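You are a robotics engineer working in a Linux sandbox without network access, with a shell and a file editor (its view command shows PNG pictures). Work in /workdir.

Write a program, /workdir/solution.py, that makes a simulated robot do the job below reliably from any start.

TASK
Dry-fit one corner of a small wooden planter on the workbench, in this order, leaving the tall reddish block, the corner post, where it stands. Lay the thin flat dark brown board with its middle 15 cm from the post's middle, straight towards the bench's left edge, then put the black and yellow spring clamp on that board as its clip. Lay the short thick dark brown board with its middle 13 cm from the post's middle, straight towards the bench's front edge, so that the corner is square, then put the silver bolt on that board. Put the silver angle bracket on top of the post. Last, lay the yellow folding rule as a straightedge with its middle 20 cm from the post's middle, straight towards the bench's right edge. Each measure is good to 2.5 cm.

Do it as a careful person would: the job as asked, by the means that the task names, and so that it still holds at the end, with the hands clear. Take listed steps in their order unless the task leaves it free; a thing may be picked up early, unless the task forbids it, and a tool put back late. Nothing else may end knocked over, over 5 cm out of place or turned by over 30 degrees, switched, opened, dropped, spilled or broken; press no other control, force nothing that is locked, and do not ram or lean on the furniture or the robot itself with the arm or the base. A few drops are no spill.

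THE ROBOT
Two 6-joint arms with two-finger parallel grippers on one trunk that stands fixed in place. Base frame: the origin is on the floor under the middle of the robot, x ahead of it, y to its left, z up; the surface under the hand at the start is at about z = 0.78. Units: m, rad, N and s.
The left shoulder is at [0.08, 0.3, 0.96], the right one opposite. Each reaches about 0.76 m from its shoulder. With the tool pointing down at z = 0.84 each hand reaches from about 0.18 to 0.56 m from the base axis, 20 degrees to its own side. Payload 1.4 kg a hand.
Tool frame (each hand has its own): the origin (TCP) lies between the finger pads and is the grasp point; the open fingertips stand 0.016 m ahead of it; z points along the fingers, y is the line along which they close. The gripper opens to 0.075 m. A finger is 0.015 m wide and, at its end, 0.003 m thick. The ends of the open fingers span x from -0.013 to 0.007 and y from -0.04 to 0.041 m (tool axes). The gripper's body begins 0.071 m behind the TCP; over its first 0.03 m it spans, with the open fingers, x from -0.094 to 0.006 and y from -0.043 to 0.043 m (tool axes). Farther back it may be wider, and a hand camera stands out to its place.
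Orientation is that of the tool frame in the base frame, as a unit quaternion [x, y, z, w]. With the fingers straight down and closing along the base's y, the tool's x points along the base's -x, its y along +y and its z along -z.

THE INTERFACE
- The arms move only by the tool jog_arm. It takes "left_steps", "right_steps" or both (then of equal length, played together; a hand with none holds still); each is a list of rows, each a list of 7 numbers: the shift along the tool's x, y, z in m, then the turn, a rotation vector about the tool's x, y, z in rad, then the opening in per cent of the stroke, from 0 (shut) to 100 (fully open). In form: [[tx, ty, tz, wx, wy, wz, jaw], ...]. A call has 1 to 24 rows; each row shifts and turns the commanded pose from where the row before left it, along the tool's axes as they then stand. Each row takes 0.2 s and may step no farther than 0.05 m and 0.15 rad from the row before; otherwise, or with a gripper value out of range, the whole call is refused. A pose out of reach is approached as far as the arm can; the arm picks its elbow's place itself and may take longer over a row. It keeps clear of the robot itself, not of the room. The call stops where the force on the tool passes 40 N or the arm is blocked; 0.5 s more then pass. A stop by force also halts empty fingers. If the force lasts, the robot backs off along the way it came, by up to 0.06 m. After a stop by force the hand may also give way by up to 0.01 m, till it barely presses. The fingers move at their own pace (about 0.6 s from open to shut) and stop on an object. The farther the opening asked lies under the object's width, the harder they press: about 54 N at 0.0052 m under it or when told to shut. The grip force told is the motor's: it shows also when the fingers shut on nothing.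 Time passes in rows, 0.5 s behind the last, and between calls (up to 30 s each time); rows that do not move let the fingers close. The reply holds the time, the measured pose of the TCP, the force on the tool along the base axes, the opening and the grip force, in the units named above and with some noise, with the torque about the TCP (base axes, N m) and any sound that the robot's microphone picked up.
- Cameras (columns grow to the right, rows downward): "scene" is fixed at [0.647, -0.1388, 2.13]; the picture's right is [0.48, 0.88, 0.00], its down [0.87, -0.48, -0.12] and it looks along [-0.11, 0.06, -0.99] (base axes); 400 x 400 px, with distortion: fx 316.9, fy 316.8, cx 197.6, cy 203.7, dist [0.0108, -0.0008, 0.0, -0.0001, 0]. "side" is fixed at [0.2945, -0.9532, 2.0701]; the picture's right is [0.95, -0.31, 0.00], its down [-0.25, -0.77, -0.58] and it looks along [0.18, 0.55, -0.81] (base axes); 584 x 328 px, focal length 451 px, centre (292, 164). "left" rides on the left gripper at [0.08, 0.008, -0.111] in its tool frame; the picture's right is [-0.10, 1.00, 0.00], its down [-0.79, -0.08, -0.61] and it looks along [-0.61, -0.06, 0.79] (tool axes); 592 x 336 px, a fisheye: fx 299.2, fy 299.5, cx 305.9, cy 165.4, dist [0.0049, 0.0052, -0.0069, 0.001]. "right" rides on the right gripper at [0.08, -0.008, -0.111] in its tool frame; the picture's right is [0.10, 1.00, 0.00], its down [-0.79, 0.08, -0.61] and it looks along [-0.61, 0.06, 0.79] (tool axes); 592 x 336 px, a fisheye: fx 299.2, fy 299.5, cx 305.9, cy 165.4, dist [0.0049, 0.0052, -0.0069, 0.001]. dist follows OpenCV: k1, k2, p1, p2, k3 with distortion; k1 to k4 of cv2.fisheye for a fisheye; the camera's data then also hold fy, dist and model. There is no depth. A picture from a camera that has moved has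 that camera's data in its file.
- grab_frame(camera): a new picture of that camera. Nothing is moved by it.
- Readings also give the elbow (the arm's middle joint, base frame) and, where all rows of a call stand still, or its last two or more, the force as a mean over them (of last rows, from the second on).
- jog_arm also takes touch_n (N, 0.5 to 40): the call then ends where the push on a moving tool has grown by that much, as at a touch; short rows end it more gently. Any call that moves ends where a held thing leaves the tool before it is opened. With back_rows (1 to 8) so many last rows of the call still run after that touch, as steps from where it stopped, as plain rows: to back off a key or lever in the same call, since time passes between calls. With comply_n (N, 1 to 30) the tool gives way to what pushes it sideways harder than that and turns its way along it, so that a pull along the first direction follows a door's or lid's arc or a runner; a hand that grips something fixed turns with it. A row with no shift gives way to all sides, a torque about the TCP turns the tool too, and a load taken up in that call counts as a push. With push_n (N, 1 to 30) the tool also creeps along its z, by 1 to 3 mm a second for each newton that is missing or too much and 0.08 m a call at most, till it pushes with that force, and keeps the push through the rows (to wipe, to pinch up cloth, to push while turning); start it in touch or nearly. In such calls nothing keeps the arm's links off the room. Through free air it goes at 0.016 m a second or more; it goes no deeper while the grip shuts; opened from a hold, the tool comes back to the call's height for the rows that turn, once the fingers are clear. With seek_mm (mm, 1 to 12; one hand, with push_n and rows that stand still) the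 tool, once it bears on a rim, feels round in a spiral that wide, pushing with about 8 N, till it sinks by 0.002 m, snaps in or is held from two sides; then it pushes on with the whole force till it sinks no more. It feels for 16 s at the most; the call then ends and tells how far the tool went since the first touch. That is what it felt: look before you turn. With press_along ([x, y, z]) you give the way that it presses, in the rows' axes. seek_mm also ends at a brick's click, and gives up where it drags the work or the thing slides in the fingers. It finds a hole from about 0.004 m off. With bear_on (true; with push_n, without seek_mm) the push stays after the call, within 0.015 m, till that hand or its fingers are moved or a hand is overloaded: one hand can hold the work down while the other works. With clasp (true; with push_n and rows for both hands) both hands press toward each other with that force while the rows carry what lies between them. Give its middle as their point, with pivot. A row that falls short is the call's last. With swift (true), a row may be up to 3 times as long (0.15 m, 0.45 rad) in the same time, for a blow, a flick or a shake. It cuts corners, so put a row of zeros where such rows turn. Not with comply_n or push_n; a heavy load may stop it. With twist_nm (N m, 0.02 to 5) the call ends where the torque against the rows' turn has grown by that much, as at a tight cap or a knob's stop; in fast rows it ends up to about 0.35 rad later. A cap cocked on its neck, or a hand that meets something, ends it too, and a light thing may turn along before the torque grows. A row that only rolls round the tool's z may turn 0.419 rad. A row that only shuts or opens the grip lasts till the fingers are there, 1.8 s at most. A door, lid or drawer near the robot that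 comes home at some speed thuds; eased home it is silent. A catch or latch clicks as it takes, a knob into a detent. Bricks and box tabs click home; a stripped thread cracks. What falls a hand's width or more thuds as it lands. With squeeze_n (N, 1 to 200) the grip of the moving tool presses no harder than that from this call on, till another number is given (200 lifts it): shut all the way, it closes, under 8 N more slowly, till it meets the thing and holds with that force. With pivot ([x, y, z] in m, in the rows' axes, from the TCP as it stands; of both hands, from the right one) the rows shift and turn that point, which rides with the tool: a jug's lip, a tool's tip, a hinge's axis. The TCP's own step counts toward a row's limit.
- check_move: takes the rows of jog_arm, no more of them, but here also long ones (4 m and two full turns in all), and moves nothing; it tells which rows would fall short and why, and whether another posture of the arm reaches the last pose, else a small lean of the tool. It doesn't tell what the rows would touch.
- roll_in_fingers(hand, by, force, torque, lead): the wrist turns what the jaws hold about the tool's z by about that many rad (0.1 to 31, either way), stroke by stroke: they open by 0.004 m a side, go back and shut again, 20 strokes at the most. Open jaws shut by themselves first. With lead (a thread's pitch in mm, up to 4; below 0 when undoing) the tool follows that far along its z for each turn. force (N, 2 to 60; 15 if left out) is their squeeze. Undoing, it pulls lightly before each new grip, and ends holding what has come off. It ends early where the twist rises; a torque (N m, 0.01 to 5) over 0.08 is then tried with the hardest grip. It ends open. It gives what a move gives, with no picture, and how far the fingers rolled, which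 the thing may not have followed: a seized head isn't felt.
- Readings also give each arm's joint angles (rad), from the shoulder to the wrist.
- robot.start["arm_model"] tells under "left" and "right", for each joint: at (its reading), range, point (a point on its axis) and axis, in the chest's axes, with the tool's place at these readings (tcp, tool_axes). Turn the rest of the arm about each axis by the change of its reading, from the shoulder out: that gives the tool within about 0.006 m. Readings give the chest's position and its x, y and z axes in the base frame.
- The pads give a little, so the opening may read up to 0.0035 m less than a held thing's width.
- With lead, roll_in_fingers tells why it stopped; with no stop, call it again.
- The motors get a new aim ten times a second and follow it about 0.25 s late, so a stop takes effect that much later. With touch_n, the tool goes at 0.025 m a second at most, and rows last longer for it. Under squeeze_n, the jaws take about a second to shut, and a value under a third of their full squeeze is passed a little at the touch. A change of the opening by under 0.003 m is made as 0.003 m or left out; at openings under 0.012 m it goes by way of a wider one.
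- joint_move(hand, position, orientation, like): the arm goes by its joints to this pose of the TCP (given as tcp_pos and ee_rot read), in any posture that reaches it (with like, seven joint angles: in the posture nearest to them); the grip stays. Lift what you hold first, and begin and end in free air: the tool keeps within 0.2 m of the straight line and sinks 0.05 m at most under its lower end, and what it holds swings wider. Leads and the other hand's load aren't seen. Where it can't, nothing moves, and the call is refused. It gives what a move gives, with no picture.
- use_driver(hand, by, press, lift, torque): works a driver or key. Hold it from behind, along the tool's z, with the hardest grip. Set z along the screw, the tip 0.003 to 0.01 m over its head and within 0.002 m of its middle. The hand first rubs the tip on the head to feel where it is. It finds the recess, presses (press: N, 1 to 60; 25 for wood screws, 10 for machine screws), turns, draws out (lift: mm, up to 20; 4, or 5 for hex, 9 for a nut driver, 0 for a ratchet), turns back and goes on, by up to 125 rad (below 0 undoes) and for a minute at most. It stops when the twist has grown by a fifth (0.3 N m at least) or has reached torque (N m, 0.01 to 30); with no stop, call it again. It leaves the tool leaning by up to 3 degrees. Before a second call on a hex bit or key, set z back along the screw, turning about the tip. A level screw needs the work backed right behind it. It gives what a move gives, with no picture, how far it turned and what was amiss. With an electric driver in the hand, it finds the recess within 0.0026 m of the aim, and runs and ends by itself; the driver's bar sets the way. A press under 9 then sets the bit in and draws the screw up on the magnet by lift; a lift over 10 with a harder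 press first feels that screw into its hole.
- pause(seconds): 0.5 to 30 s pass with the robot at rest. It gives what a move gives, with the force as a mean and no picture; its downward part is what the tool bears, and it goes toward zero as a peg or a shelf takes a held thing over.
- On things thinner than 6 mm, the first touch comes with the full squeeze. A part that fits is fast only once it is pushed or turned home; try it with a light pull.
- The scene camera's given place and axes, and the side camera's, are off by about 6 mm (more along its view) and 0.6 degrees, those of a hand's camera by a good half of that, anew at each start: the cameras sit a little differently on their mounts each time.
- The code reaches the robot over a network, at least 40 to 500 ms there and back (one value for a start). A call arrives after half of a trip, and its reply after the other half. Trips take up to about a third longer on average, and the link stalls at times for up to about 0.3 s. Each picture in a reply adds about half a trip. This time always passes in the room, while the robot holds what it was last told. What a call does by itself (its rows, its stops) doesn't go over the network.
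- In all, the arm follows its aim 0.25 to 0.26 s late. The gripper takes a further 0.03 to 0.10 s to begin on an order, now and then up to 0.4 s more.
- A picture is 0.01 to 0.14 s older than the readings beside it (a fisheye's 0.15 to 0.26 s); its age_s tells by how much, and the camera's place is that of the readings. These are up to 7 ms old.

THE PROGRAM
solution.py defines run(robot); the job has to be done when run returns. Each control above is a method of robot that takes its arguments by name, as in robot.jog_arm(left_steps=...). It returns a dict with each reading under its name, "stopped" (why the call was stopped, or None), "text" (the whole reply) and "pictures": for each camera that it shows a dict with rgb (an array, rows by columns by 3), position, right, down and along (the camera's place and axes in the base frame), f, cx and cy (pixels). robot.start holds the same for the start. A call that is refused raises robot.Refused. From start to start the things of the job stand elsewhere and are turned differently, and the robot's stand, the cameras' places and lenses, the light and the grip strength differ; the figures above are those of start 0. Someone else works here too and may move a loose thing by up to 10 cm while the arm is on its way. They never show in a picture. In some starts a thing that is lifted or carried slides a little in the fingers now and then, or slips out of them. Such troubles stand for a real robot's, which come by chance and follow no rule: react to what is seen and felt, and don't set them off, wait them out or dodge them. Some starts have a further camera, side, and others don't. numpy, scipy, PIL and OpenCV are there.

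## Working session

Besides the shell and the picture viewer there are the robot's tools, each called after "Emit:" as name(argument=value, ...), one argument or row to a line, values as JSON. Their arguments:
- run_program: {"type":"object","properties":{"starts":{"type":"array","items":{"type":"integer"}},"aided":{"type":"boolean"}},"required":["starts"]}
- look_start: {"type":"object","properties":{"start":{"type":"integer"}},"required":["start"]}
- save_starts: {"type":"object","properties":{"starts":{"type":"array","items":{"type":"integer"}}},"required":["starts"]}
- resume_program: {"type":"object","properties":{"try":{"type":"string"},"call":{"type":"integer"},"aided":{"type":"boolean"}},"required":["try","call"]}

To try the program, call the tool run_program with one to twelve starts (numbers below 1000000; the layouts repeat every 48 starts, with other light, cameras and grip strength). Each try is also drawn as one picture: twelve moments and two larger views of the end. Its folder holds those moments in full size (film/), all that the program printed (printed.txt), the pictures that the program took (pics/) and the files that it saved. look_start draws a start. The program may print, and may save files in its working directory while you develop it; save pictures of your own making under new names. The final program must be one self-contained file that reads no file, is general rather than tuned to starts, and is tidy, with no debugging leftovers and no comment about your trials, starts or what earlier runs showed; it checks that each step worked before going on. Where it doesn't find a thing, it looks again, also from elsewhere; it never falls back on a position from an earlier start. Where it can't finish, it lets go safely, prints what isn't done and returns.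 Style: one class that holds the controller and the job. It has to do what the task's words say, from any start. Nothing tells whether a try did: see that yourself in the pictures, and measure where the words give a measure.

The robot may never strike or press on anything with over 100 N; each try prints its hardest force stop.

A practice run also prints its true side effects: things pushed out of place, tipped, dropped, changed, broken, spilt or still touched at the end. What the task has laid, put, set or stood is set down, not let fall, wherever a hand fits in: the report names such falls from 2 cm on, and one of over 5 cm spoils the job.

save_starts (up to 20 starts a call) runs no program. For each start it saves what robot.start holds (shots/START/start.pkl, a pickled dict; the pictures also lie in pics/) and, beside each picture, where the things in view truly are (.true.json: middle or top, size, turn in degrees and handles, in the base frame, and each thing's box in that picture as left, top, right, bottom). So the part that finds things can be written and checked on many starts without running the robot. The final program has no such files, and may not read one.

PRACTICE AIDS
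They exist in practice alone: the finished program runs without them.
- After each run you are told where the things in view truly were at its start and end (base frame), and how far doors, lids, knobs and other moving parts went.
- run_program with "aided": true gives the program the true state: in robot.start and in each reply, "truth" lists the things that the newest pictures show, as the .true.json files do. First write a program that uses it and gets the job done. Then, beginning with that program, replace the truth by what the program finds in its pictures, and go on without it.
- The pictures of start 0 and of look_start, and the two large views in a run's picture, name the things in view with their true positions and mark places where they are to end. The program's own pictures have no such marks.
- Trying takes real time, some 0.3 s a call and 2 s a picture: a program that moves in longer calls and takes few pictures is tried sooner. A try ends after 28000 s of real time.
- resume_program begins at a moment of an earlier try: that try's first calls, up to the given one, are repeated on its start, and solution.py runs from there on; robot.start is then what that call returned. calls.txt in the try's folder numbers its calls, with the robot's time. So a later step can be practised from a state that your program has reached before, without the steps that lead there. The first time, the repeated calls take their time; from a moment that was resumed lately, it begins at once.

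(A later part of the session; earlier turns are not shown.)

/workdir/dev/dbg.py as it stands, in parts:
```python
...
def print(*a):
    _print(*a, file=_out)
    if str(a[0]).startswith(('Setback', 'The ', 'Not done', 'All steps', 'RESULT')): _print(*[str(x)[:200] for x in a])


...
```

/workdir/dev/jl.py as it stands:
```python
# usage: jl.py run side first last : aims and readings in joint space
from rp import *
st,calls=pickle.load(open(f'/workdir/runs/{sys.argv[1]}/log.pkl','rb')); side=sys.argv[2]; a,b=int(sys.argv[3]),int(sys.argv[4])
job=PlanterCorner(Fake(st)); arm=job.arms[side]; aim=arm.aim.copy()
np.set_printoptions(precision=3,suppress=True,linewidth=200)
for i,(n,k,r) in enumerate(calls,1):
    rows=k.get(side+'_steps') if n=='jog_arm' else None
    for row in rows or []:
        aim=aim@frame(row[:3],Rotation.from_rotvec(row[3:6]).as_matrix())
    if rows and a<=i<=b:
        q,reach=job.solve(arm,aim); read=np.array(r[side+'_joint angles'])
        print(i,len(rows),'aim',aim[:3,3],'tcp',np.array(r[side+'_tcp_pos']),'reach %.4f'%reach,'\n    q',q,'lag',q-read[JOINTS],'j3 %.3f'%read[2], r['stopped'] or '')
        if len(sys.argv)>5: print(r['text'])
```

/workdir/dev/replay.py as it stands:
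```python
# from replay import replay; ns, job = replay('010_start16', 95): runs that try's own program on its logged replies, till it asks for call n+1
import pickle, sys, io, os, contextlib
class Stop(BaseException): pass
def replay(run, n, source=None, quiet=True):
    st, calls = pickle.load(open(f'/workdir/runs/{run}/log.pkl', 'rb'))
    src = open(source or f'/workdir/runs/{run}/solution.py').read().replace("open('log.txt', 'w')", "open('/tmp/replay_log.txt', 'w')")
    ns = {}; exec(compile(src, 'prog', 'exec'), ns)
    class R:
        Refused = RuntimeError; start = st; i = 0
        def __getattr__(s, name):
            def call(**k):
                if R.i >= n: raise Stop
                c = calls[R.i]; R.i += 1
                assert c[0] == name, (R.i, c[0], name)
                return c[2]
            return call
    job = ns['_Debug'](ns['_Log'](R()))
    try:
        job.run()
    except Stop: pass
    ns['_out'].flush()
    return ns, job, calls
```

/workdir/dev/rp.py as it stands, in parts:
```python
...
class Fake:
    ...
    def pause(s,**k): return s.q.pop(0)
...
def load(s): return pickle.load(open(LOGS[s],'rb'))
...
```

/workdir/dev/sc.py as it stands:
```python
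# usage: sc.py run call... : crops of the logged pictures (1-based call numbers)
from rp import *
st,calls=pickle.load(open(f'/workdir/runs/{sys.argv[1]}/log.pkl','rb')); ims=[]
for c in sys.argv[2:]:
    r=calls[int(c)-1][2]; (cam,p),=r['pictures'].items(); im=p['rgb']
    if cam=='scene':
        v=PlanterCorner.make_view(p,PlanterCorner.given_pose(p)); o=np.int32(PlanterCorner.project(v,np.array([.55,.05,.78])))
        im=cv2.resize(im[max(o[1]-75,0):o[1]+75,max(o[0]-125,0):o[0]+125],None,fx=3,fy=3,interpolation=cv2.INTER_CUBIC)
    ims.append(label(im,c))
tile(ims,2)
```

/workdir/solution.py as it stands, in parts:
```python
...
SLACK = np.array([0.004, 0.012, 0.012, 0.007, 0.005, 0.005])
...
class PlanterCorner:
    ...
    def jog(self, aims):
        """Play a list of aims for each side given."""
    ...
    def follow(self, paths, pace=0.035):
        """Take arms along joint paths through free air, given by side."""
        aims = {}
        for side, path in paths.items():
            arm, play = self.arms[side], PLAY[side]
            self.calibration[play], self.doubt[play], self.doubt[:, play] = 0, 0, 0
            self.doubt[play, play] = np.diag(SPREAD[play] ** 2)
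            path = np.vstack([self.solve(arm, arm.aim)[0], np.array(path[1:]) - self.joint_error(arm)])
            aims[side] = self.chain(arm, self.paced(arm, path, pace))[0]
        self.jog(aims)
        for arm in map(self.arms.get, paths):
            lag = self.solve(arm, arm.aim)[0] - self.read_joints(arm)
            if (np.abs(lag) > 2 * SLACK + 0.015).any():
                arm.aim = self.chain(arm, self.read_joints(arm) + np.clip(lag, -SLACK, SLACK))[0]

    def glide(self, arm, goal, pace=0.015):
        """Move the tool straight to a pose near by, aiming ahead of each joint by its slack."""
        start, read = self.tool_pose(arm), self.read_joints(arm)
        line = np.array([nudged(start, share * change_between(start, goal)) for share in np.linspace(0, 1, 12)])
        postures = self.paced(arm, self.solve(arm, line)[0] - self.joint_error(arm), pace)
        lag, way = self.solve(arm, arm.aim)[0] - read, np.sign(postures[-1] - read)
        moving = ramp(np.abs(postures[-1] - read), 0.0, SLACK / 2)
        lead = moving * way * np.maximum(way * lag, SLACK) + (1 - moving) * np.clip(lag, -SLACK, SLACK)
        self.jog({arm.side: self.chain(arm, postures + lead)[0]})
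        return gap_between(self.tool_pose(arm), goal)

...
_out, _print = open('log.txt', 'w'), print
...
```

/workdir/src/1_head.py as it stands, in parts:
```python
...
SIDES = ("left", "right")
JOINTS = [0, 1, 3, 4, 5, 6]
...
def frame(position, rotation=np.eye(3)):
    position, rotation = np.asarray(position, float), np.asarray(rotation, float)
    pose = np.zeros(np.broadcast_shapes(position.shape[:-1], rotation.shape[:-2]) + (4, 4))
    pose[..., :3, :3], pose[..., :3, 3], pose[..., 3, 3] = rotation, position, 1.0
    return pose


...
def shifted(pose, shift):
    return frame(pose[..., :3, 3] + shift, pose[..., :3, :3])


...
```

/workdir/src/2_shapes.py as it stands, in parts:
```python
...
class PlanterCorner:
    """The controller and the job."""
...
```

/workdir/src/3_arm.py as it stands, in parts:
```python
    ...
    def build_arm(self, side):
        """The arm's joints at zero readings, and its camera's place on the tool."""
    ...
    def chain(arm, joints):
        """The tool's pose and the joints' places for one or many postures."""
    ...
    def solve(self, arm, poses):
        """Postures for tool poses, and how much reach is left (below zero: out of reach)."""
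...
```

```bash
cd /workdir && grep -v -E 'track|rival' runs/011_start16/log.txt | cut -c1-200 | awk '/PICK bracket/,/PICK rule/'
```

```text
[160 325s] PICK bracket left w40 open74 tilt54 slant0 cost6.8 at [ 0.615 -0.082  0.815] entry [-0.023  0.005  0.026]
[164 335s]    look left UNREGISTERED [0. 0. 0.] h74
[164 335s]    fit bracket 0.44/0.77 was (-2 1 0d) now (11 -3 1d)
[164 335s]    reconciled (-1 1 1d) tool [-1.2  0.7 -3.9]
[165 338s]       glide [ 0.1 -4.3  0.8] F [-8.  7.  1.] w74.6
[166 339s]       glide [-1.9  2.4 -5. ] F [-6.  6. -1.] w74.6
[167 342s]       feel  [ 1.8 -3.1  2.1] F [-6.  5.  1.] w74.6
[168 343s]       feel  [ -3.4   1.9 -13.8] F [ 5. -6. -1.] w74.6
Setback: the fingers didn't get hold of the bracket
[170 347s]       glide [-0.2 -1.6 -2.3] F [ 8. -6.  0.] w74.6
[174 354s] survey thin *(1 -2 2d) post*(13 10 -0d) thick*(1 1 1d) rule*(2 1 0d) clamp*(-2 6 1d) brack(-1 1 1d) bolt*(4 0 1d)
[177 360s]    look right reg [-0.7  1.3 -0.1] h172
[177 360s]    inspect bracket 1 0.85/0.86 (-1 1 -0d)
[177 360s]    adopt bracket 0.85/0.86 (-1 1 -0d)
[177 360s] PICK bracket right w3 open37 tilt60 slant0 cost9.4 at [ 0.615 -0.092  0.826] entry [0.    0.    0.051]
[180 367s]    look right reg [ 0.3  2.  -0.7] h85
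[180 367s]    fit bracket 0.52/0.37 was (-1 1 -0d) now (-1 5 3d)
[180 367s]    reconciled (-1 3 3d) tool [ 0.  -0.1 -0.1]
[181 369s]       glide [-0.4 -2.   1. ] F [-8. -1. -0.] w37.2
[182 370s]       glide [1.  1.2 0.9] F [-1.  0.  1.] w37.2
[183 372s]       feel  [-2.7 -1.2 -7. ] F [-9. -0.  2.] w37.2
[184 373s]       feel  [-1.  -0.9 -3.1] F [-2.  0. -0.] w37.2
[185 374s]       feel  [2.1 1.7 1.6] F [12.  1. -2.] w37.2
[186 375s]       fingers 0 -> 1.9 N 51.3 F [ 4. -1. -0.]
[187 377s]       glide [-2.1 -1.6 -4.3] F [-8. -0. -3.] w1.9
[187 377s] PUT bracket [0.659 0.047 0.91 ] yaw110 exit [-0.035 -0.013  0.035]
[190 382s]    look right UNREGISTERED [0. 0. 0.] h185
[191 384s]       glide [-0.4  0.4 -7.2] F [-1. -1. -3.] w1.9
[192 385s]       glide [ 0.4 -0.9  0. ] F [ 4.  2. -1.] w1.9
[193 388s]       feel  [-0.  -0.5  4.3] F [-1. -0.  1.] w1.9
[194 389s]       feel  [0.8 1.8 3.9] F [-8. -5.  1.] w1.9
[195 390s]       fingers 37 -> 36.7 N 0.1 F [1. 0. 0.]
[196 393s]       glide [ 1.6  1.1 -2.9] F [9. 5. 2.] w36.7
[199 396s]    look right reg [ 0.6 -0.1 -0.4] h257
[199 396s]    inspect bracket 1 0.67/0.76 (-0 -1 2d)
[199 396s]    adopt bracket 0.67/0.76 (-0 -1 2d)
[202 402s] survey thin *(1 -2 2d) post*(13 10 -0d) thick*(1 1 1d) rule*(2 1 0d) clamp*(-2 6 1d) brack*(-0 -1 2d) bolt*(4 0 1d)
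[202 402s] PICK rule right w17 open51 tilt-6 slant0 cost6.8 at [ 0.423 -0.289  0.801] entry [0.    0.    0.035]
```

```bash
cd /workdir && python dev/sc.py 011_start27 36 67 33 30 27 23
```

```text
(no output)
```

View /workdir/view/m.png

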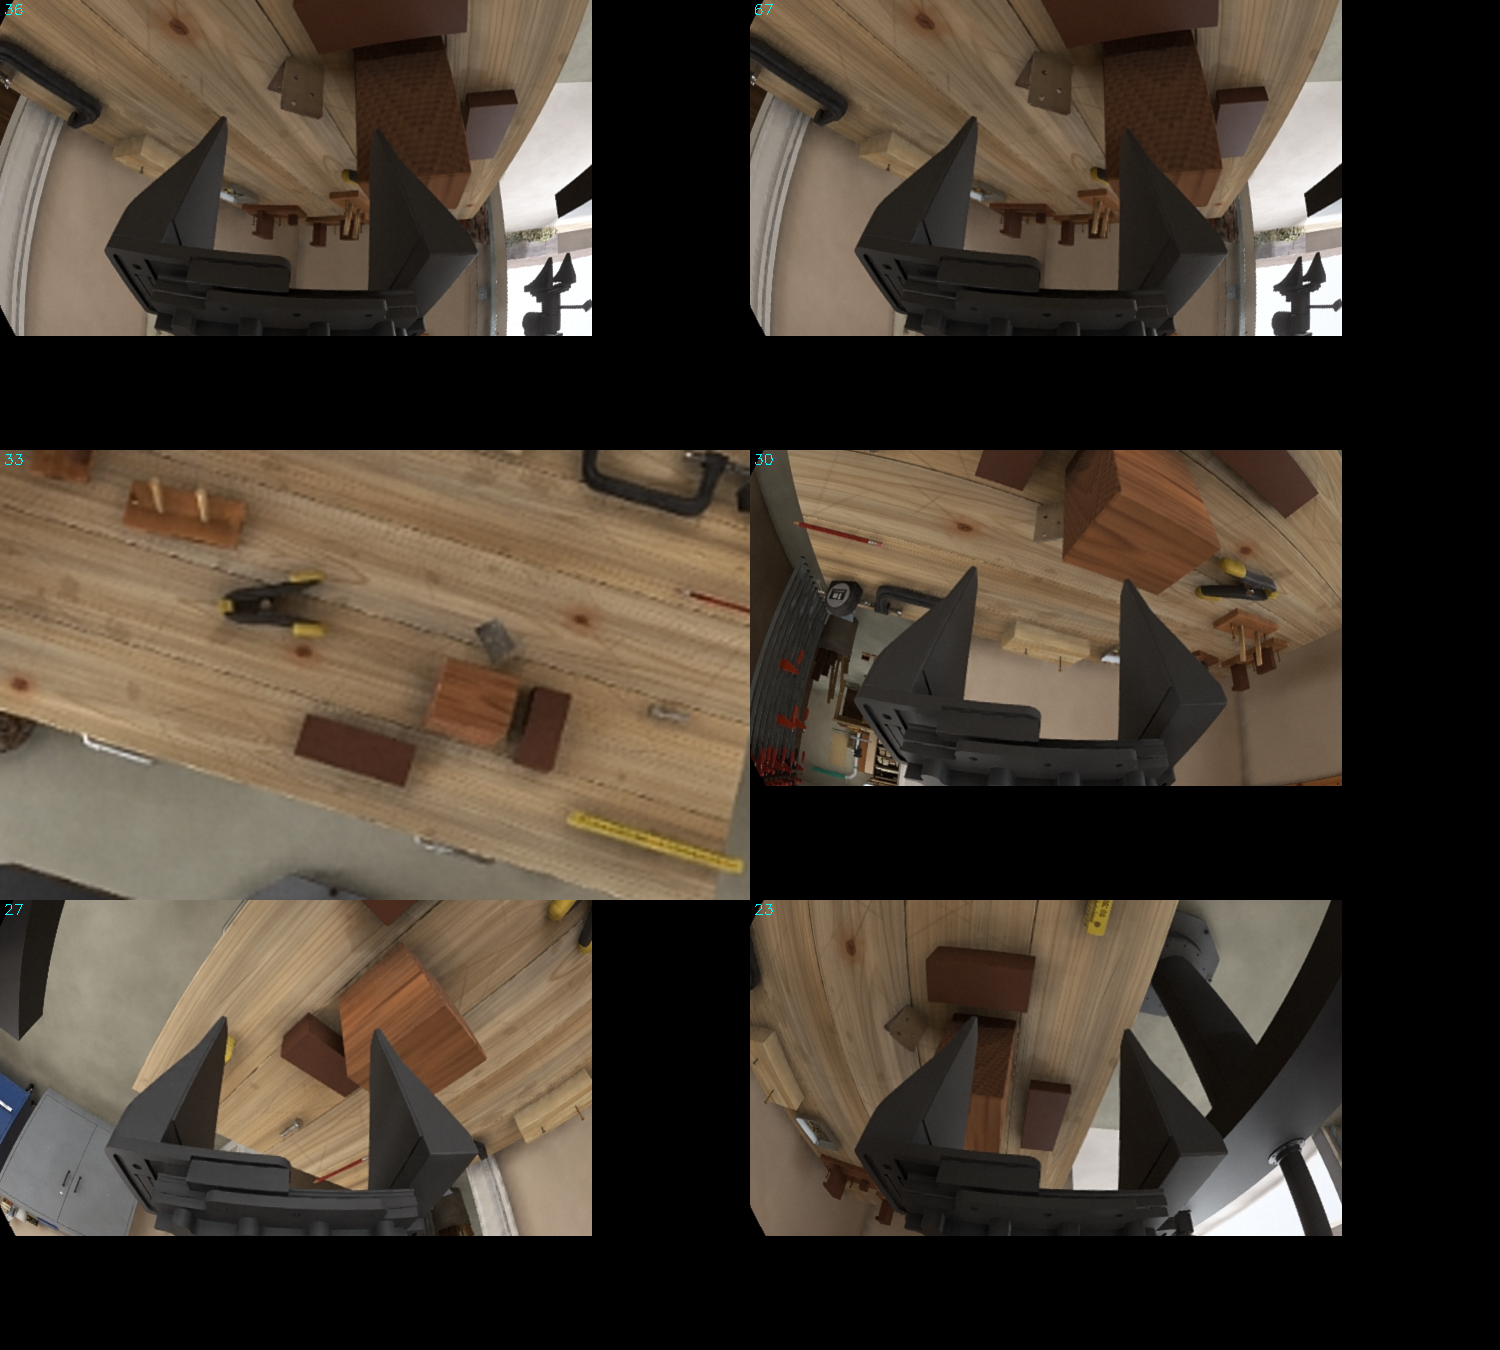

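```bash
cd /workdir; python dev/jl.py 011_start16 left 162 170; python dev/jl.py 011_start16 right 181 185; ls /tmp/cal*.pkl; python - <<'EOF'
import sys; sys.path.insert(0,'dev')
from rp import *
st,calls=pickle.load(open('runs/011_start16/log.pkl','rb'))
job=PlanterCorner(Fake(st)); arm=job.arms['left']
for i in range(161,170):
    r=calls[i][2]
    if 'left_tcp_pos' in r:
        q=np.array(r['left_joint angles'])[JOINTS]; print(i+1,q,((job.chain(arm,q)[0][:3,3]-r['left_tcp_pos'])*1e3).round(1))
EOF
```

```text
162 5 aim [ 0.578 -0.087  0.84 ] tcp [ 0.578 -0.084  0.843] reach 0.0389 
    q [0.708 1.055 1.022 0.199 1.911 0.315] lag [ 0.005  0.022 -0.03   0.017  0.007  0.006] j3 0.000 
165 3 aim [ 0.582 -0.09   0.834] tcp [ 0.583 -0.09   0.839] reach 0.0317 
    q [0.714 1.103 0.945 0.242 1.941 0.335] lag [ 0.004  0.016 -0.02   0.02   0.012  0.012] j3 0.000 
166 2 aim [ 0.583 -0.083  0.84 ] tcp [ 0.581 -0.084  0.833] reach 0.0340 
    q [0.706 1.079 0.97  0.243 1.947 0.339] lag [-0.001 -0.007 -0.007  0.007  0.004  0.007] j3 0.000 
167 13 aim [ 0.607 -0.092  0.808] tcp [ 0.607 -0.095  0.814] reach 0.0138 
    q [0.686 1.278 0.703 0.304 1.917 0.313] lag [-0.005  0.004  0.012 -0.007 -0.01  -0.006] j3 0.000 
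168 4 aim [ 0.605 -0.089  0.806] tcp [ 0.603 -0.089  0.798] reach 0.0174 
    q [0.683 1.252 0.76  0.273 1.91  0.307] lag [-0.005 -0.015  0.006 -0.005 -0.008 -0.009] j3 0.000 
170 8 aim [ 0.581 -0.089  0.846] tcp [ 0.583 -0.087  0.836] reach 0.0359 
    q [0.714 1.062 0.991 0.215 1.941 0.335] lag [ 0.007 -0.027  0.024 -0.014  0.011  0.005] j3 0.000 
181 5 aim [ 0.608 -0.1    0.868] tcp [ 0.608 -0.1    0.872] reach 0.0166 
    q [ 0.156  1.12   0.749  0.83   0.63  -0.97 ] lag [-0.001  0.026 -0.035  0.018 -0.009 -0.005] j3 0.000 
182 2 aim [ 0.608 -0.095  0.867] tcp [ 0.609 -0.097  0.872] reach 0.0152 
    q [ 0.164  1.134  0.727  0.842  0.629 -0.968] lag [ 0.002  0.022 -0.023  0.015 -0.01  -0.005] j3 0.000 
183 10 aim [ 0.604 -0.1    0.805] tcp [ 0.605 -0.1    0.812] reach 0.0261 
    q [ 0.156  1.18   0.879  0.66   0.628 -0.97 ] lag [-0.003  0.023 -0.016  0.011 -0.011 -0.003] j3 0.000 
184 3 aim [ 0.607 -0.097  0.817] tcp [ 0.607 -0.099  0.817] reach 0.0239 
    q [ 0.16   1.172  0.851  0.678  0.627 -0.96 ] lag [ 0.001  0.01  -0.018  0.008 -0.012  0.005] j3 0.000 
185 2 aim [ 0.612 -0.095  0.828] tcp [ 0.611 -0.097  0.821] reach 0.0241 
    q [ 0.162  1.153  0.854  0.66   0.627 -0.96 ] lag [ 0.001 -0.006 -0.012  0.007 -0.005  0.002] j3 0.000 
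/tmp/cal0.pkl
/tmp/cal10.pkl
/tmp/cal16.pkl
/tmp/cal17.pkl
/tmp/cal22.pkl
/tmp/cal25.pkl
/tmp/cal3.pkl
/tmp/cal30.pkl
/tmp/cal31.pkl
/tmp/cal33.pkl
/tmp/cal35.pkl
/tmp/cal4.pkl
/tmp/cal7.pkl
/tmp/cal8.pkl
/tmp/cal9.pkl
162 [0.703 1.033 1.052 0.182 1.904 0.309] [0.1 0.2 0.3]
163 [0.703 1.033 1.052 0.182 1.904 0.309] [0.2 0.3 0.2]
165 [0.71  1.087 0.965 0.222 1.929 0.323] [-0.1  0.7 -0.3]
166 [0.707 1.086 0.977 0.236 1.943 0.332] [-0.   0.7 -0.1]
167 [0.691 1.274 0.691 0.311 1.927 0.319] [0.3 0.4 0.2]
168 [0.688 1.267 0.754 0.278 1.918 0.316] [-0.4 -0.2  0.3]
169 [0.688 1.267 0.754 0.278 1.918 0.316] [-0.4 -0.3  0.4]
170 [0.707 1.089 0.967 0.229 1.93  0.33 ] [-0.3  0.4 -0.4]
```

```bash
cd /workdir && cat > /tmp/t2.py <<'EOF'
import sys; sys.path.insert(0,'/workdir/dev')
from rp import *
np.set_printoptions(precision=4,suppress=True,linewidth=200)
st,calls=pickle.load(open('runs/011_start16/log.pkl','rb'))
job=PlanterCorner(Fake(st)); arm=job.arms['left']
for q in ([0.691,1.274,0.691,0.311,1.927,0.319],[0.683,1.252,0.76,0.273,1.91,0.307],[0.688,1.264,0.748,0.28,1.915,0.312]):
    q=np.array(q); T=job.chain(arm,q)[0]; print(T[:3,3],job.solve(arm,T)[0]-q)
q=np.array([0.691,1.274,0.691,0.311,1.927,0.319]); T=job.chain(arm,q)[0]
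print(job.solve(arm,shifted(T,[-.0018,.0031,-.0021]))[0])
for row in calls[167][1]['left_steps']: print(np.array(row))
EOF
python /tmp/t2.py
```

```text
[ 0.6074 -0.0944  0.8145] [ 0.     -0.0001 -0.0001  0.0002  0.      0.    ]
[ 0.6051 -0.0885  0.8065] [ 0.     -0.0001 -0.0001  0.0002  0.      0.    ]
[ 0.6032 -0.0905  0.8026] [ 0.     -0.0001 -0.0001  0.0002  0.      0.    ]
[0.6889 1.2495 0.7485 0.2774 1.9254 0.3175]
[ 0.0001  0.0004 -0.0004  0.0008 -0.0001  0.0004 98.6667]
[ 0.0011  0.0009 -0.0003  0.0012  0.0009  0.0012 98.6667]
[ 0.0011  0.0009 -0.0003  0.0013  0.0009  0.0012 98.6667]
[ 0.0006  0.0005 -0.0002  0.0007  0.0005  0.0006 98.6667]
```

```bash
cd /workdir && cat > /tmp/t3.py <<'EOF'
import sys; sys.path.insert(0,'/workdir/dev')
import replay, numpy as np
np.set_printoptions(precision=4,suppress=True,linewidth=200)
src=open('runs/011_start16/solution.py').read()
src=src.replace("""            if (np.abs(lag) > 2 * SLACK + 0.015).any():
""","""            if (np.abs(lag) > 2 * SLACK + 0.015).any():
                _print('RESYNC', len(self.robot.calls), arm.side, lag)
""").replace("""        self.jog({arm.side: self.chain(arm, postures + lead)[0]})
""","""        if len(self.robot.calls) > 163: _print(len(self.robot.calls), 'aim', arm.aim[:3, 3], 'goal', postures[-1], 'read', read, 'lag', lag, 'lead', lead)
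        self.jog({arm.side: self.chain(arm, postures + lead)[0]})
""")
open('/tmp/s.py','w').write(src)
ns,job,calls=replay.replay('011_start16',168,'/tmp/s.py')
EOF
OMP_NUM_THREADS=1 python /tmp/t3.py
```

```text
RESYNC 46 left [-0.0209 -0.0121  0.0011  0.018   0.0018 -0.0259]
RESYNC 60 left [-0.0099  0.0385 -0.0717  0.0333 -0.001  -0.0121]
RESYNC 108 left [-0.0042 -0.058   0.1057 -0.0557  0.0047 -0.0025]
RESYNC 162 left [ 0.0012  0.0426 -0.0539  0.0282  0.0122  0.0014]
164 aim [ 0.5778 -0.0843  0.84  ] goal [0.7062 1.0802 0.9772 0.2241 1.9344 0.3263] read [0.703 1.033 1.052 0.182 1.904 0.309] lag [ 0.0013  0.0119 -0.012   0.0071  0.005   0.0014] lead [ 0.004   0.012  -0.012   0.0071  0.005   0.005 ]
165 aim [ 0.5815 -0.0872  0.8345] goal [0.7062 1.0802 0.9772 0.2241 1.9344 0.3263] read [0.71  1.087 0.965 0.222 1.929 0.323] lag [0.0003 0.0051 0.0002 0.0094 0.0105 0.0083] lead [-0.004  -0.012   0.012   0.0085  0.0105  0.0083]
166 aim [ 0.5825 -0.0803  0.8401] goal [0.6877 1.2507 0.7448 0.2814 1.9201 0.3136] read [0.707 1.086 0.977 0.236 1.943 0.332] lag [-0.0047 -0.0179  0.0122 -0.0032  0.0019  0.0025] lead [-0.0047  0.012  -0.012   0.007  -0.005  -0.005 ]
167 aim [ 0.6069 -0.089   0.8083] goal [0.6877 1.2507 0.7448 0.2814 1.9201 0.3136] read [0.691 1.274 0.691 0.311 1.927 0.319] lag [-0.008  -0.0114  0.0417 -0.0224 -0.0119 -0.0104] lead [-0.008  -0.012   0.0417 -0.0224 -0.0119 -0.0104]
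Setback: the fingers didn't get hold of the bracket
```

```bash
cd /workdir && grep -n -E 'PICK|fingers 0' runs/011_start3/log.txt | head -4; cp solution.py /tmp/keep.py; cat > solution.py <<'EOF'
import numpy as np
from scipy.spatial.transform import Rotation as R
def run(robot):
    side = 'left' if robot.start['left_grip_force'] > 10 else 'right'
    r = robot.start
    def show(tag, r): print(tag, r['t'], r[side + '_tcp_pos'], r[side + '_ee_rot'], r[side + '_grip_width'], r[side + '_grip_force'], r.get('stopped'))
    rot = R.from_quat(r[side + '_ee_rot']).as_matrix()
    def move(d, n, jaw, **k):
        v = rot.T @ np.array(d) / n
        return robot.jog_arm(**{side + '_steps': [[*v, 0, 0, 0, jaw]] * n}, **k)
    show('start', r)
    r = move([0, 0, .015], 3, 0); show('up15', r)
    r = move([0, 0, .1], 20, 0, squeeze_n=1); show('weak', r); print(r['text'][:400])
    r = robot.pause(seconds=1); show('pause', r)
    r = move([0, 0, 0], 2, 100, squeeze_n=200); show('open', r)
    r = move([0, 0, .03], 4, 100); show('up30', r)
    r = move([0, 0, -.03], 4, 100); show('down30', r)
    r = move([0, 0, .05], 4, 100); show('up50', r)
    p, q = r[side + '_tcp_pos'], r[side + '_ee_rot']
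    r = robot.joint_move(hand=side, position=p, orientation=q, like=r[side + '_joint angles']); show('joint_move', r); print(r['text'][:300])
    r = move([0, 0, .03], 4, 100); show('up30', r)
    r = move([0, 0, -.03], 4, 100); show('down30', r)
    r = move([0, 0, -.03], 4, 100); show('down30', r)
    r = move([0, 0, .03], 4, 100); show('up30', r)
    print(robot.check_move(**{side + '_steps': [[0, 0, 0, 0, 0, 0, 100]]})['text'][:500])
EOF
```

```text
26:[33 116s] PICK clamp left w57 open75 tilt18 slant0 cost3.0 at [0.512 0.212 0.799] entry [0.    0.    0.043]
33:[40 135s]       fingers 0 -> 57.3 N 55.9 F [-3.  0. -0.]
48:[55 161s] PICK thin board left w60 open75 tilt-18 slant0 cost3.5 at [0.357 0.259 0.8  ] entry [0.    0.    0.035]
56:[63 180s]       fingers 0 -> 59.6 N 56.2 F [0. 0. 0.]
```

Emit:
resume_program(
  try="011_start3",
  call=63,
  aided=true,
)

```text
start 3: the program ran to its end; ended at 201 s after 13 calls; force stops 0; side effects: offcut was dropped, not set down; picture: runs/012_start3/film.png
truly, at the start (base frame, m): walnut offcut middle [0.36, 0.252, 0.79], turned -90.0 degrees; workbench top top [0.66, 0.11, 0.78], turned -90.0 degrees; spring clamp middle [0.512, 0.174, 0.792], turned 127.0 degrees; walnut offcut middle [0.543, -0.096, 0.8], turned 0.0 degrees; bolt middle [0.562, -0.298, 0.789], turned -111.0 degrees; angle bracket middle [0.658, -0.177, 0.81], turned -103.0 degrees; cherry block middle [0.573, -0.006, 0.845], turned -90.0 degrees; folding rule middle [0.395, -0.266, 0.797], turned -90.0 degrees; wood screw middle [0.656, 0.376, 0.809], turned -48.0 degrees; left bench drawer middle [0.525, 0.372, 0.645], slid to 0.0 (shut 0.0, open 0.36); peg holder middle [0.65, 0.444, 0.826], turned -85.0 degrees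; right bench drawer middle [0.525, -0.153, 0.645], slid to 0.0 (shut 0.0, open 0.36); wood screw middle [0.644, 0.512, 0.809], turned -85.0 degrees; pencil middle [0.751, -0.43, 0.784], turned -90.0 degrees
truly, at the end (base frame, m): walnut offcut middle [0.36, 0.253, 0.79], turned -90.0 degrees; workbench top top [0.66, 0.11, 0.78], turned -90.0 degrees; spring clamp middle [0.525, 0.292, 0.792], turned -151.0 degrees; walnut offcut middle [0.543, -0.096, 0.8], turned 0.0 degrees; bolt middle [0.562, -0.298, 0.789], turned -111.0 degrees; angle bracket middle [0.658, -0.177, 0.81], turned -103.0 degrees; cherry block middle [0.573, -0.006, 0.845], turned -90.0 degrees; folding rule middle [0.395, -0.266, 0.797], turned -90.0 degrees; left bench drawer middle [0.525, 0.372, 0.645], slid to 0.0 (shut 0.0, open 0.36); peg holder middle [0.65, 0.444, 0.826], turned -85.0 degrees
truly, parts that move: left bench drawer slides from 0 (shut) to 360 (open) mm: 0 at the start, 0 to 0 on the way, 0 at the end; right bench drawer slides from 0 (shut) to 360 (open) mm: 0 at the start, 0 to 0 on the way, 0 at the end
start 179.5 [0.3616, 0.2555, 0.8028] [-0.691, 0.702, -0.14, -0.099] 0.0596 56.0 None
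up15 180.8 [0.357, 0.2544, 0.8115] [-0.693, 0.7, -0.136, -0.105] 0.0596 55.9 None
weak 186.1 [0.3598, 0.2559, 0.9109] [-0.693, 0.701, -0.135, -0.104] 0.0599 4.9 None
t: 186.1
left_tcp_pos: [0.3598, 0.2559, 0.9109]
left_ee_rot: [-0.693, 0.701, -0.135, -0.104]
left_contact_force: [2.4, 1.1, -2.6]
left_torque: [-0.01, -0.01, 0.02]
left_grip_width: 0.0599
left_grip_force: 4.9
left_joint angles: [-0.178, 0.175, 0.0, 2.016, 0.972, 1.229, 1.379]
left_elbow: [0.1251, 0.312, 1.2198]
right_tcp_pos: [0.1446, -0.4671, 0.9658]
right_ee_rot: [0.522, 0.853, -0.009, 0.018]
ri
pause 187.8 [0.3598, 0.2554, 0.911] [-0.692, 0.701, -0.134, -0.104] 0.0599 5.7 None
open 189.1 [0.3605, 0.2559, 0.9123] [-0.693, 0.7, -0.136, -0.102] 0.0751 0.1 None
up30 190.7 [0.3594, 0.2557, 0.9418] [-0.694, 0.7, -0.136, -0.103] 0.0751 0.0 None
down30 192.2 [0.3628, 0.2565, 0.9205] [-0.693, 0.701, -0.142, -0.095] 0.0751 0.1 None
up50 193.7 [0.3604, 0.2557, 0.9619] [-0.693, 0.7, -0.135, -0.105] 0.0751 0.1 None
joint_move 194.6 [0.3607, 0.256, 0.9616] [-0.694, 0.7, -0.135, -0.104] 0.0751 0.1 None
t: 194.6
left_tcp_pos: [0.3607, 0.256, 0.9616]
left_ee_rot: [-0.694, 0.7, -0.135, -0.104]
left_contact_force: [-0.3, 0.8, 0.2]
left_torque: [-0.01, 0.02, 0.03]
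left_grip_width: 0.0751
left_grip_force: 0.1
left_joint angles: [-0.178, 0.122, 0.0, 1.868, 1.171, 1.229, 1.381]
left_elbow: [0.1111, 0.3089
up30 196.1 [0.3599, 0.2554, 0.9869] [-0.694, 0.7, -0.131, -0.109] 0.0751 0.0 None
down30 197.6 [0.3609, 0.2555, 0.963] [-0.693, 0.701, -0.136, -0.103] 0.0751 0.0 None
down30 199.1 [0.3608, 0.2563, 0.936] [-0.693, 0.701, -0.137, -0.1] 0.0751 0.0 None
up30 200.6 [0.3597, 0.2555, 0.9571] [-0.694, 0.699, -0.131, -0.11] 0.0751 0.0 None
every row is in reach
```

```bash
cd /workdir; cat > dev/lag.py <<'EOF'
from rp import *
np.set_printoptions(precision=1,suppress=True,linewidth=200)
D=[]
for run in sorted(glob.glob('runs/01[01]_*')):
    st,calls=pickle.load(open(f'{run}/log.pkl','rb')); job=PlanterCorner(Fake(st)) if not D else job
    for side in SIDES:
        job.robot.start=st; job.reply=st; arm=job.build_arm(side); aim=arm.aim.copy(); prev=np.array(st[side+'_joint angles'])[JOINTS]
        for i,(n,k,r) in enumerate(calls,1):
            rows=k.get(side+'_steps') if n=='jog_arm' else None
            if not rows: continue
            Q=[job.solve(arm,aim)[0]]
            for row in rows: aim=aim@frame(row[:3],Rotation.from_rotvec(row[3:6]).as_matrix()); Q.append(job.solve(arm,aim)[0])
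            Q=np.array(Q); read=np.array(r[side+'_joint angles'])[JOINTS]; reach=job.solve(arm,aim)[1]
            d=Q[-1]-Q[max(-5,-len(Q))]; ok=(np.abs(d)>.012)&(np.abs(read-prev)>.02)&(np.sign(Q[-1]-Q[-2])==np.sign(d))&(len(rows)<24)
            T,pl=job.chain(arm,read); D.append((run[5:]+side[0],np.sign(d)*ok,Q[-1]-read,reach,np.hypot(*(T[:2,3]-pl[0,:2])),np.abs(Q[-1]-Q[-2]),r[side+'_grip_force']>15)); prev=read
pickle.dump(D,open('/tmp/lag.pkl','wb'))
keys=sorted({d[0] for d in D})
for key in keys:
    S=np.array([d[1] for d in D if d[0]==key and d[3]>.02]); L=np.array([d[2] for d in D if d[0]==key and d[3]>.02])*1e3
    print('%-13s'%key,' '.join('J%d %+3.0f/%+3.0f(%2.0f)'%(j+1,np.median(L[S[:,j]>0,j]),np.median(L[S[:,j]<0,j]),np.r_[L[S[:,j]>0,j]-np.median(L[S[:,j]>0,j]),L[S[:,j]<0,j]-np.median(L[S[:,j]<0,j])].std()) for j in range(6)))
S=np.array([d[1] for d in D]); L=np.array([d[2] for d in D])*1e3; reach=np.array([d[3] for d in D]); ext=np.array([d[4] for d in D]); v=np.array([d[5] for d in D])
for j in (1,2,3):
    print('J',j+1)
    for lo,hi in ((0,.25),(.25,.35),(.35,.45),(.45,.55),(.55,.7)):
        m=(ext>lo)&(ext<=hi); print('  ext',lo,hi,' '.join('%s n%d %+.0f sd%.0f'%(nm,(m&c).sum(),np.median(L[m&c,j]),L[m&c,j].std()) for nm,c in (('pos slow',(S[:,j]>0)&(v[:,j]<.02)),('pos fast',(S[:,j]>0)&(v[:,j]>=.02)),('neg slow',(S[:,j]<0)&(v[:,j]<.02)),('neg fast',(S[:,j]<0)&(v[:,j]>=.02))) if (m&c).sum()>2))
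EOF
OMP_NUM_THREADS=1 python dev/lag.py 2>&1 | grep -v -i warn
```

```text
010_start0l   J1  +6/ -6( 3) J2  +9/-17( 4) J3  +8/ -6( 6) J4  -0/ -8( 8) J5  +7/ -7( 4) J6  +5/ -2( 4)
010_start0r   J1  +3/ -4( 2) J2 +11/-13( 4) J3  +6/-12( 6) J4  +5/ -5( 7) J5  +6/ -6( 3) J6  +7/ -5( 4)
010_start16l  J1  +3/ -6( 5) J2 +10/-15( 7) J3  +9/ -9( 9) J4  +3/-12( 8) J5  +6/ -7( 2) J6  +6/ -8( 5)
010_start16r  J1  +5/ +0( 3) J2 +14/-11( 4) J3  +3/-11( 6) J4  +5/ -8( 7) J5  +6/ -7( 2) J6  +3/ -6( 5)
010_start27l  J1  +6/ -7( 4) J2 +14/-16( 7) J3  +7/-11(10) J4  +6/ -7( 7) J5  +6/ -5( 4) J6  +3/ -1( 5)
010_start27r  J1  +3/ -7( 3) J2 +10/-14( 5) J3 +10/ -2( 7) J4  +0/-12( 5) J5  +3/ -7( 3) J6  +5/ -6( 4)
010_start8l   J1  +2/ -7( 2) J2 +12/-15( 6) J3  +7/ -4( 7) J4  -2/-11(12) J5  +5/ -5( 2) J6  +3/ -5( 4)
010_start8r   J1  +4/ -4( 2) J2 +11/-13( 6) J3  +3/-13( 7) J4  +6/ -6(10) J5  +6/ -7( 2) J6  +4/ -4( 4)
011_start16l  J1  +5/ -5( 4) J2  +7/-19( 6) J3  +7/ -9( 7) J4  +9/ -4(10) J5  +6/ -5( 3) J6  +5/ -4( 6)
011_start16r  J1  +5/ -1( 2) J2 +15/-12( 5) J3  +3/-15(10) J4  +8/ -4( 8) J5  +7/ -7( 3) J6  +6/ -2( 4)
011_start27l  J1 +10/ -0( 3) J2 +16/-15( 5) J3  +9/ -5( 8) J4  +0/ -8( 7) J5  +9/ -5( 5) J6 +10/ -2( 4)
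011_start27r  J1  +3/ -6( 3) J2 +14/ -6( 6) J3  +5/-12( 7) J4  +2/ -9( 6) J5  +4/ -5( 3) J6  +6/ -5( 4)
011_start3l   J1  +6/ -4( 3) J2 +14/-10( 5) J3  +5/-12( 7) J4  +6/-10( 7) J5  +4/ -6( 3) J6  +7/ -5( 4)
011_start3r   J1  -2/ +0( 3) J2 +16/-12( 5) J3  +0/-15( 6) J4  +7/ -5( 8) J5  +5/ -5( 4) J6  +7/ -8( 5)
011_start9l   J1  +3/ -4( 4) J2 +12/-17( 7) J3  +7/-10( 9) J4  +6/ -9(12) J5  +6/ -2( 4) J6  +7/ -4( 4)
011_start9r   J1  +4/ -9( 6) J2 +13/-14( 9) J3  +4/-10( 9) J4  +7/ -6(12) J5  +5/ -9( 4) J6  +4/ -9( 6)
J 2
  ext 0 0.25 neg slow n6 -6 sd4 neg fast n126 -8 sd5
  ext 0.25 0.35 pos slow n14 +12 sd4 pos fast n25 +11 sd4 neg slow n7 -15 sd4
  ext 0.35 0.45 pos slow n94 +10 sd6 pos fast n27 +12 sd6 neg slow n46 -19 sd5 neg fast n4 -19 sd7
  ext 0.45 0.55 pos slow n135 +12 sd7 pos fast n66 +13 sd7 neg slow n74 -18 sd6 neg fast n7 -19 sd3
  ext 0.55 0.7 pos slow n44 +12 sd7 pos fast n42 +11 sd10 neg slow n32 -18 sd6 neg fast n16 -21 sd7
J 3
  ext 0 0.25 pos slow n21 +5 sd7 pos fast n108 +6 sd5
  ext 0.25 0.35 pos slow n16 +1 sd6 neg slow n11 -14 sd5 neg fast n23 -7 sd7
  ext 0.35 0.45 pos slow n59 +6 sd7 pos fast n7 +8 sd8 neg slow n85 -11 sd7 neg fast n25 -10 sd8
  ext 0.45 0.55 pos slow n79 +8 sd9 pos fast n11 +1 sd10 neg slow n135 -9 sd9 neg fast n86 -11 sd16
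  ext 0.55 0.7 pos slow n34 +7 sd12 pos fast n20 +1 sd14 neg slow n51 -12 sd11 neg fast n53 -8 sd21
J 4
  ext 0 0.25 pos slow n55 +6 sd6 pos fast n32 +6 sd6 neg slow n10 -3 sd5
  ext 0.25 0.35 pos slow n26 +5 sd6 pos fast n4 +4 sd6 neg slow n13 -3 sd9 neg fast n8 -7 sd6
  ext 0.35 0.45 pos slow n56 +4 sd7 pos fast n21 +6 sd7 neg slow n53 -8 sd12 neg fast n29 -8 sd7
  ext 0.45 0.55 pos slow n97 +3 sd10 pos fast n46 +5 sd9 neg slow n120 -9 sd12 neg fast n31 -11 sd7
  ext 0.55 0.7 pos slow n39 -4 sd11 pos fast n27 -3 sd14 neg slow n61 -9 sd10 neg fast n20 -6 sd12
```

```bash
cd /workdir; wc -l src/*; cat dev/build.sh
```

```text
  135 src/1_head.py
  210 src/2_shapes.py
  156 src/3_arm.py
  235 src/4_cam.py
  188 src/5_find.py
   98 src/6_path.py
  185 src/7_plan.py
  295 src/8_job.py
 1502 total
#!/bin/bash
cd /workdir; cat src/[0-9]_*.py > solution.py
[ "$1" = dbg ] && cat dev/dbg.py >> solution.py
python -m py_compile solution.py && wc -l solution.py
```

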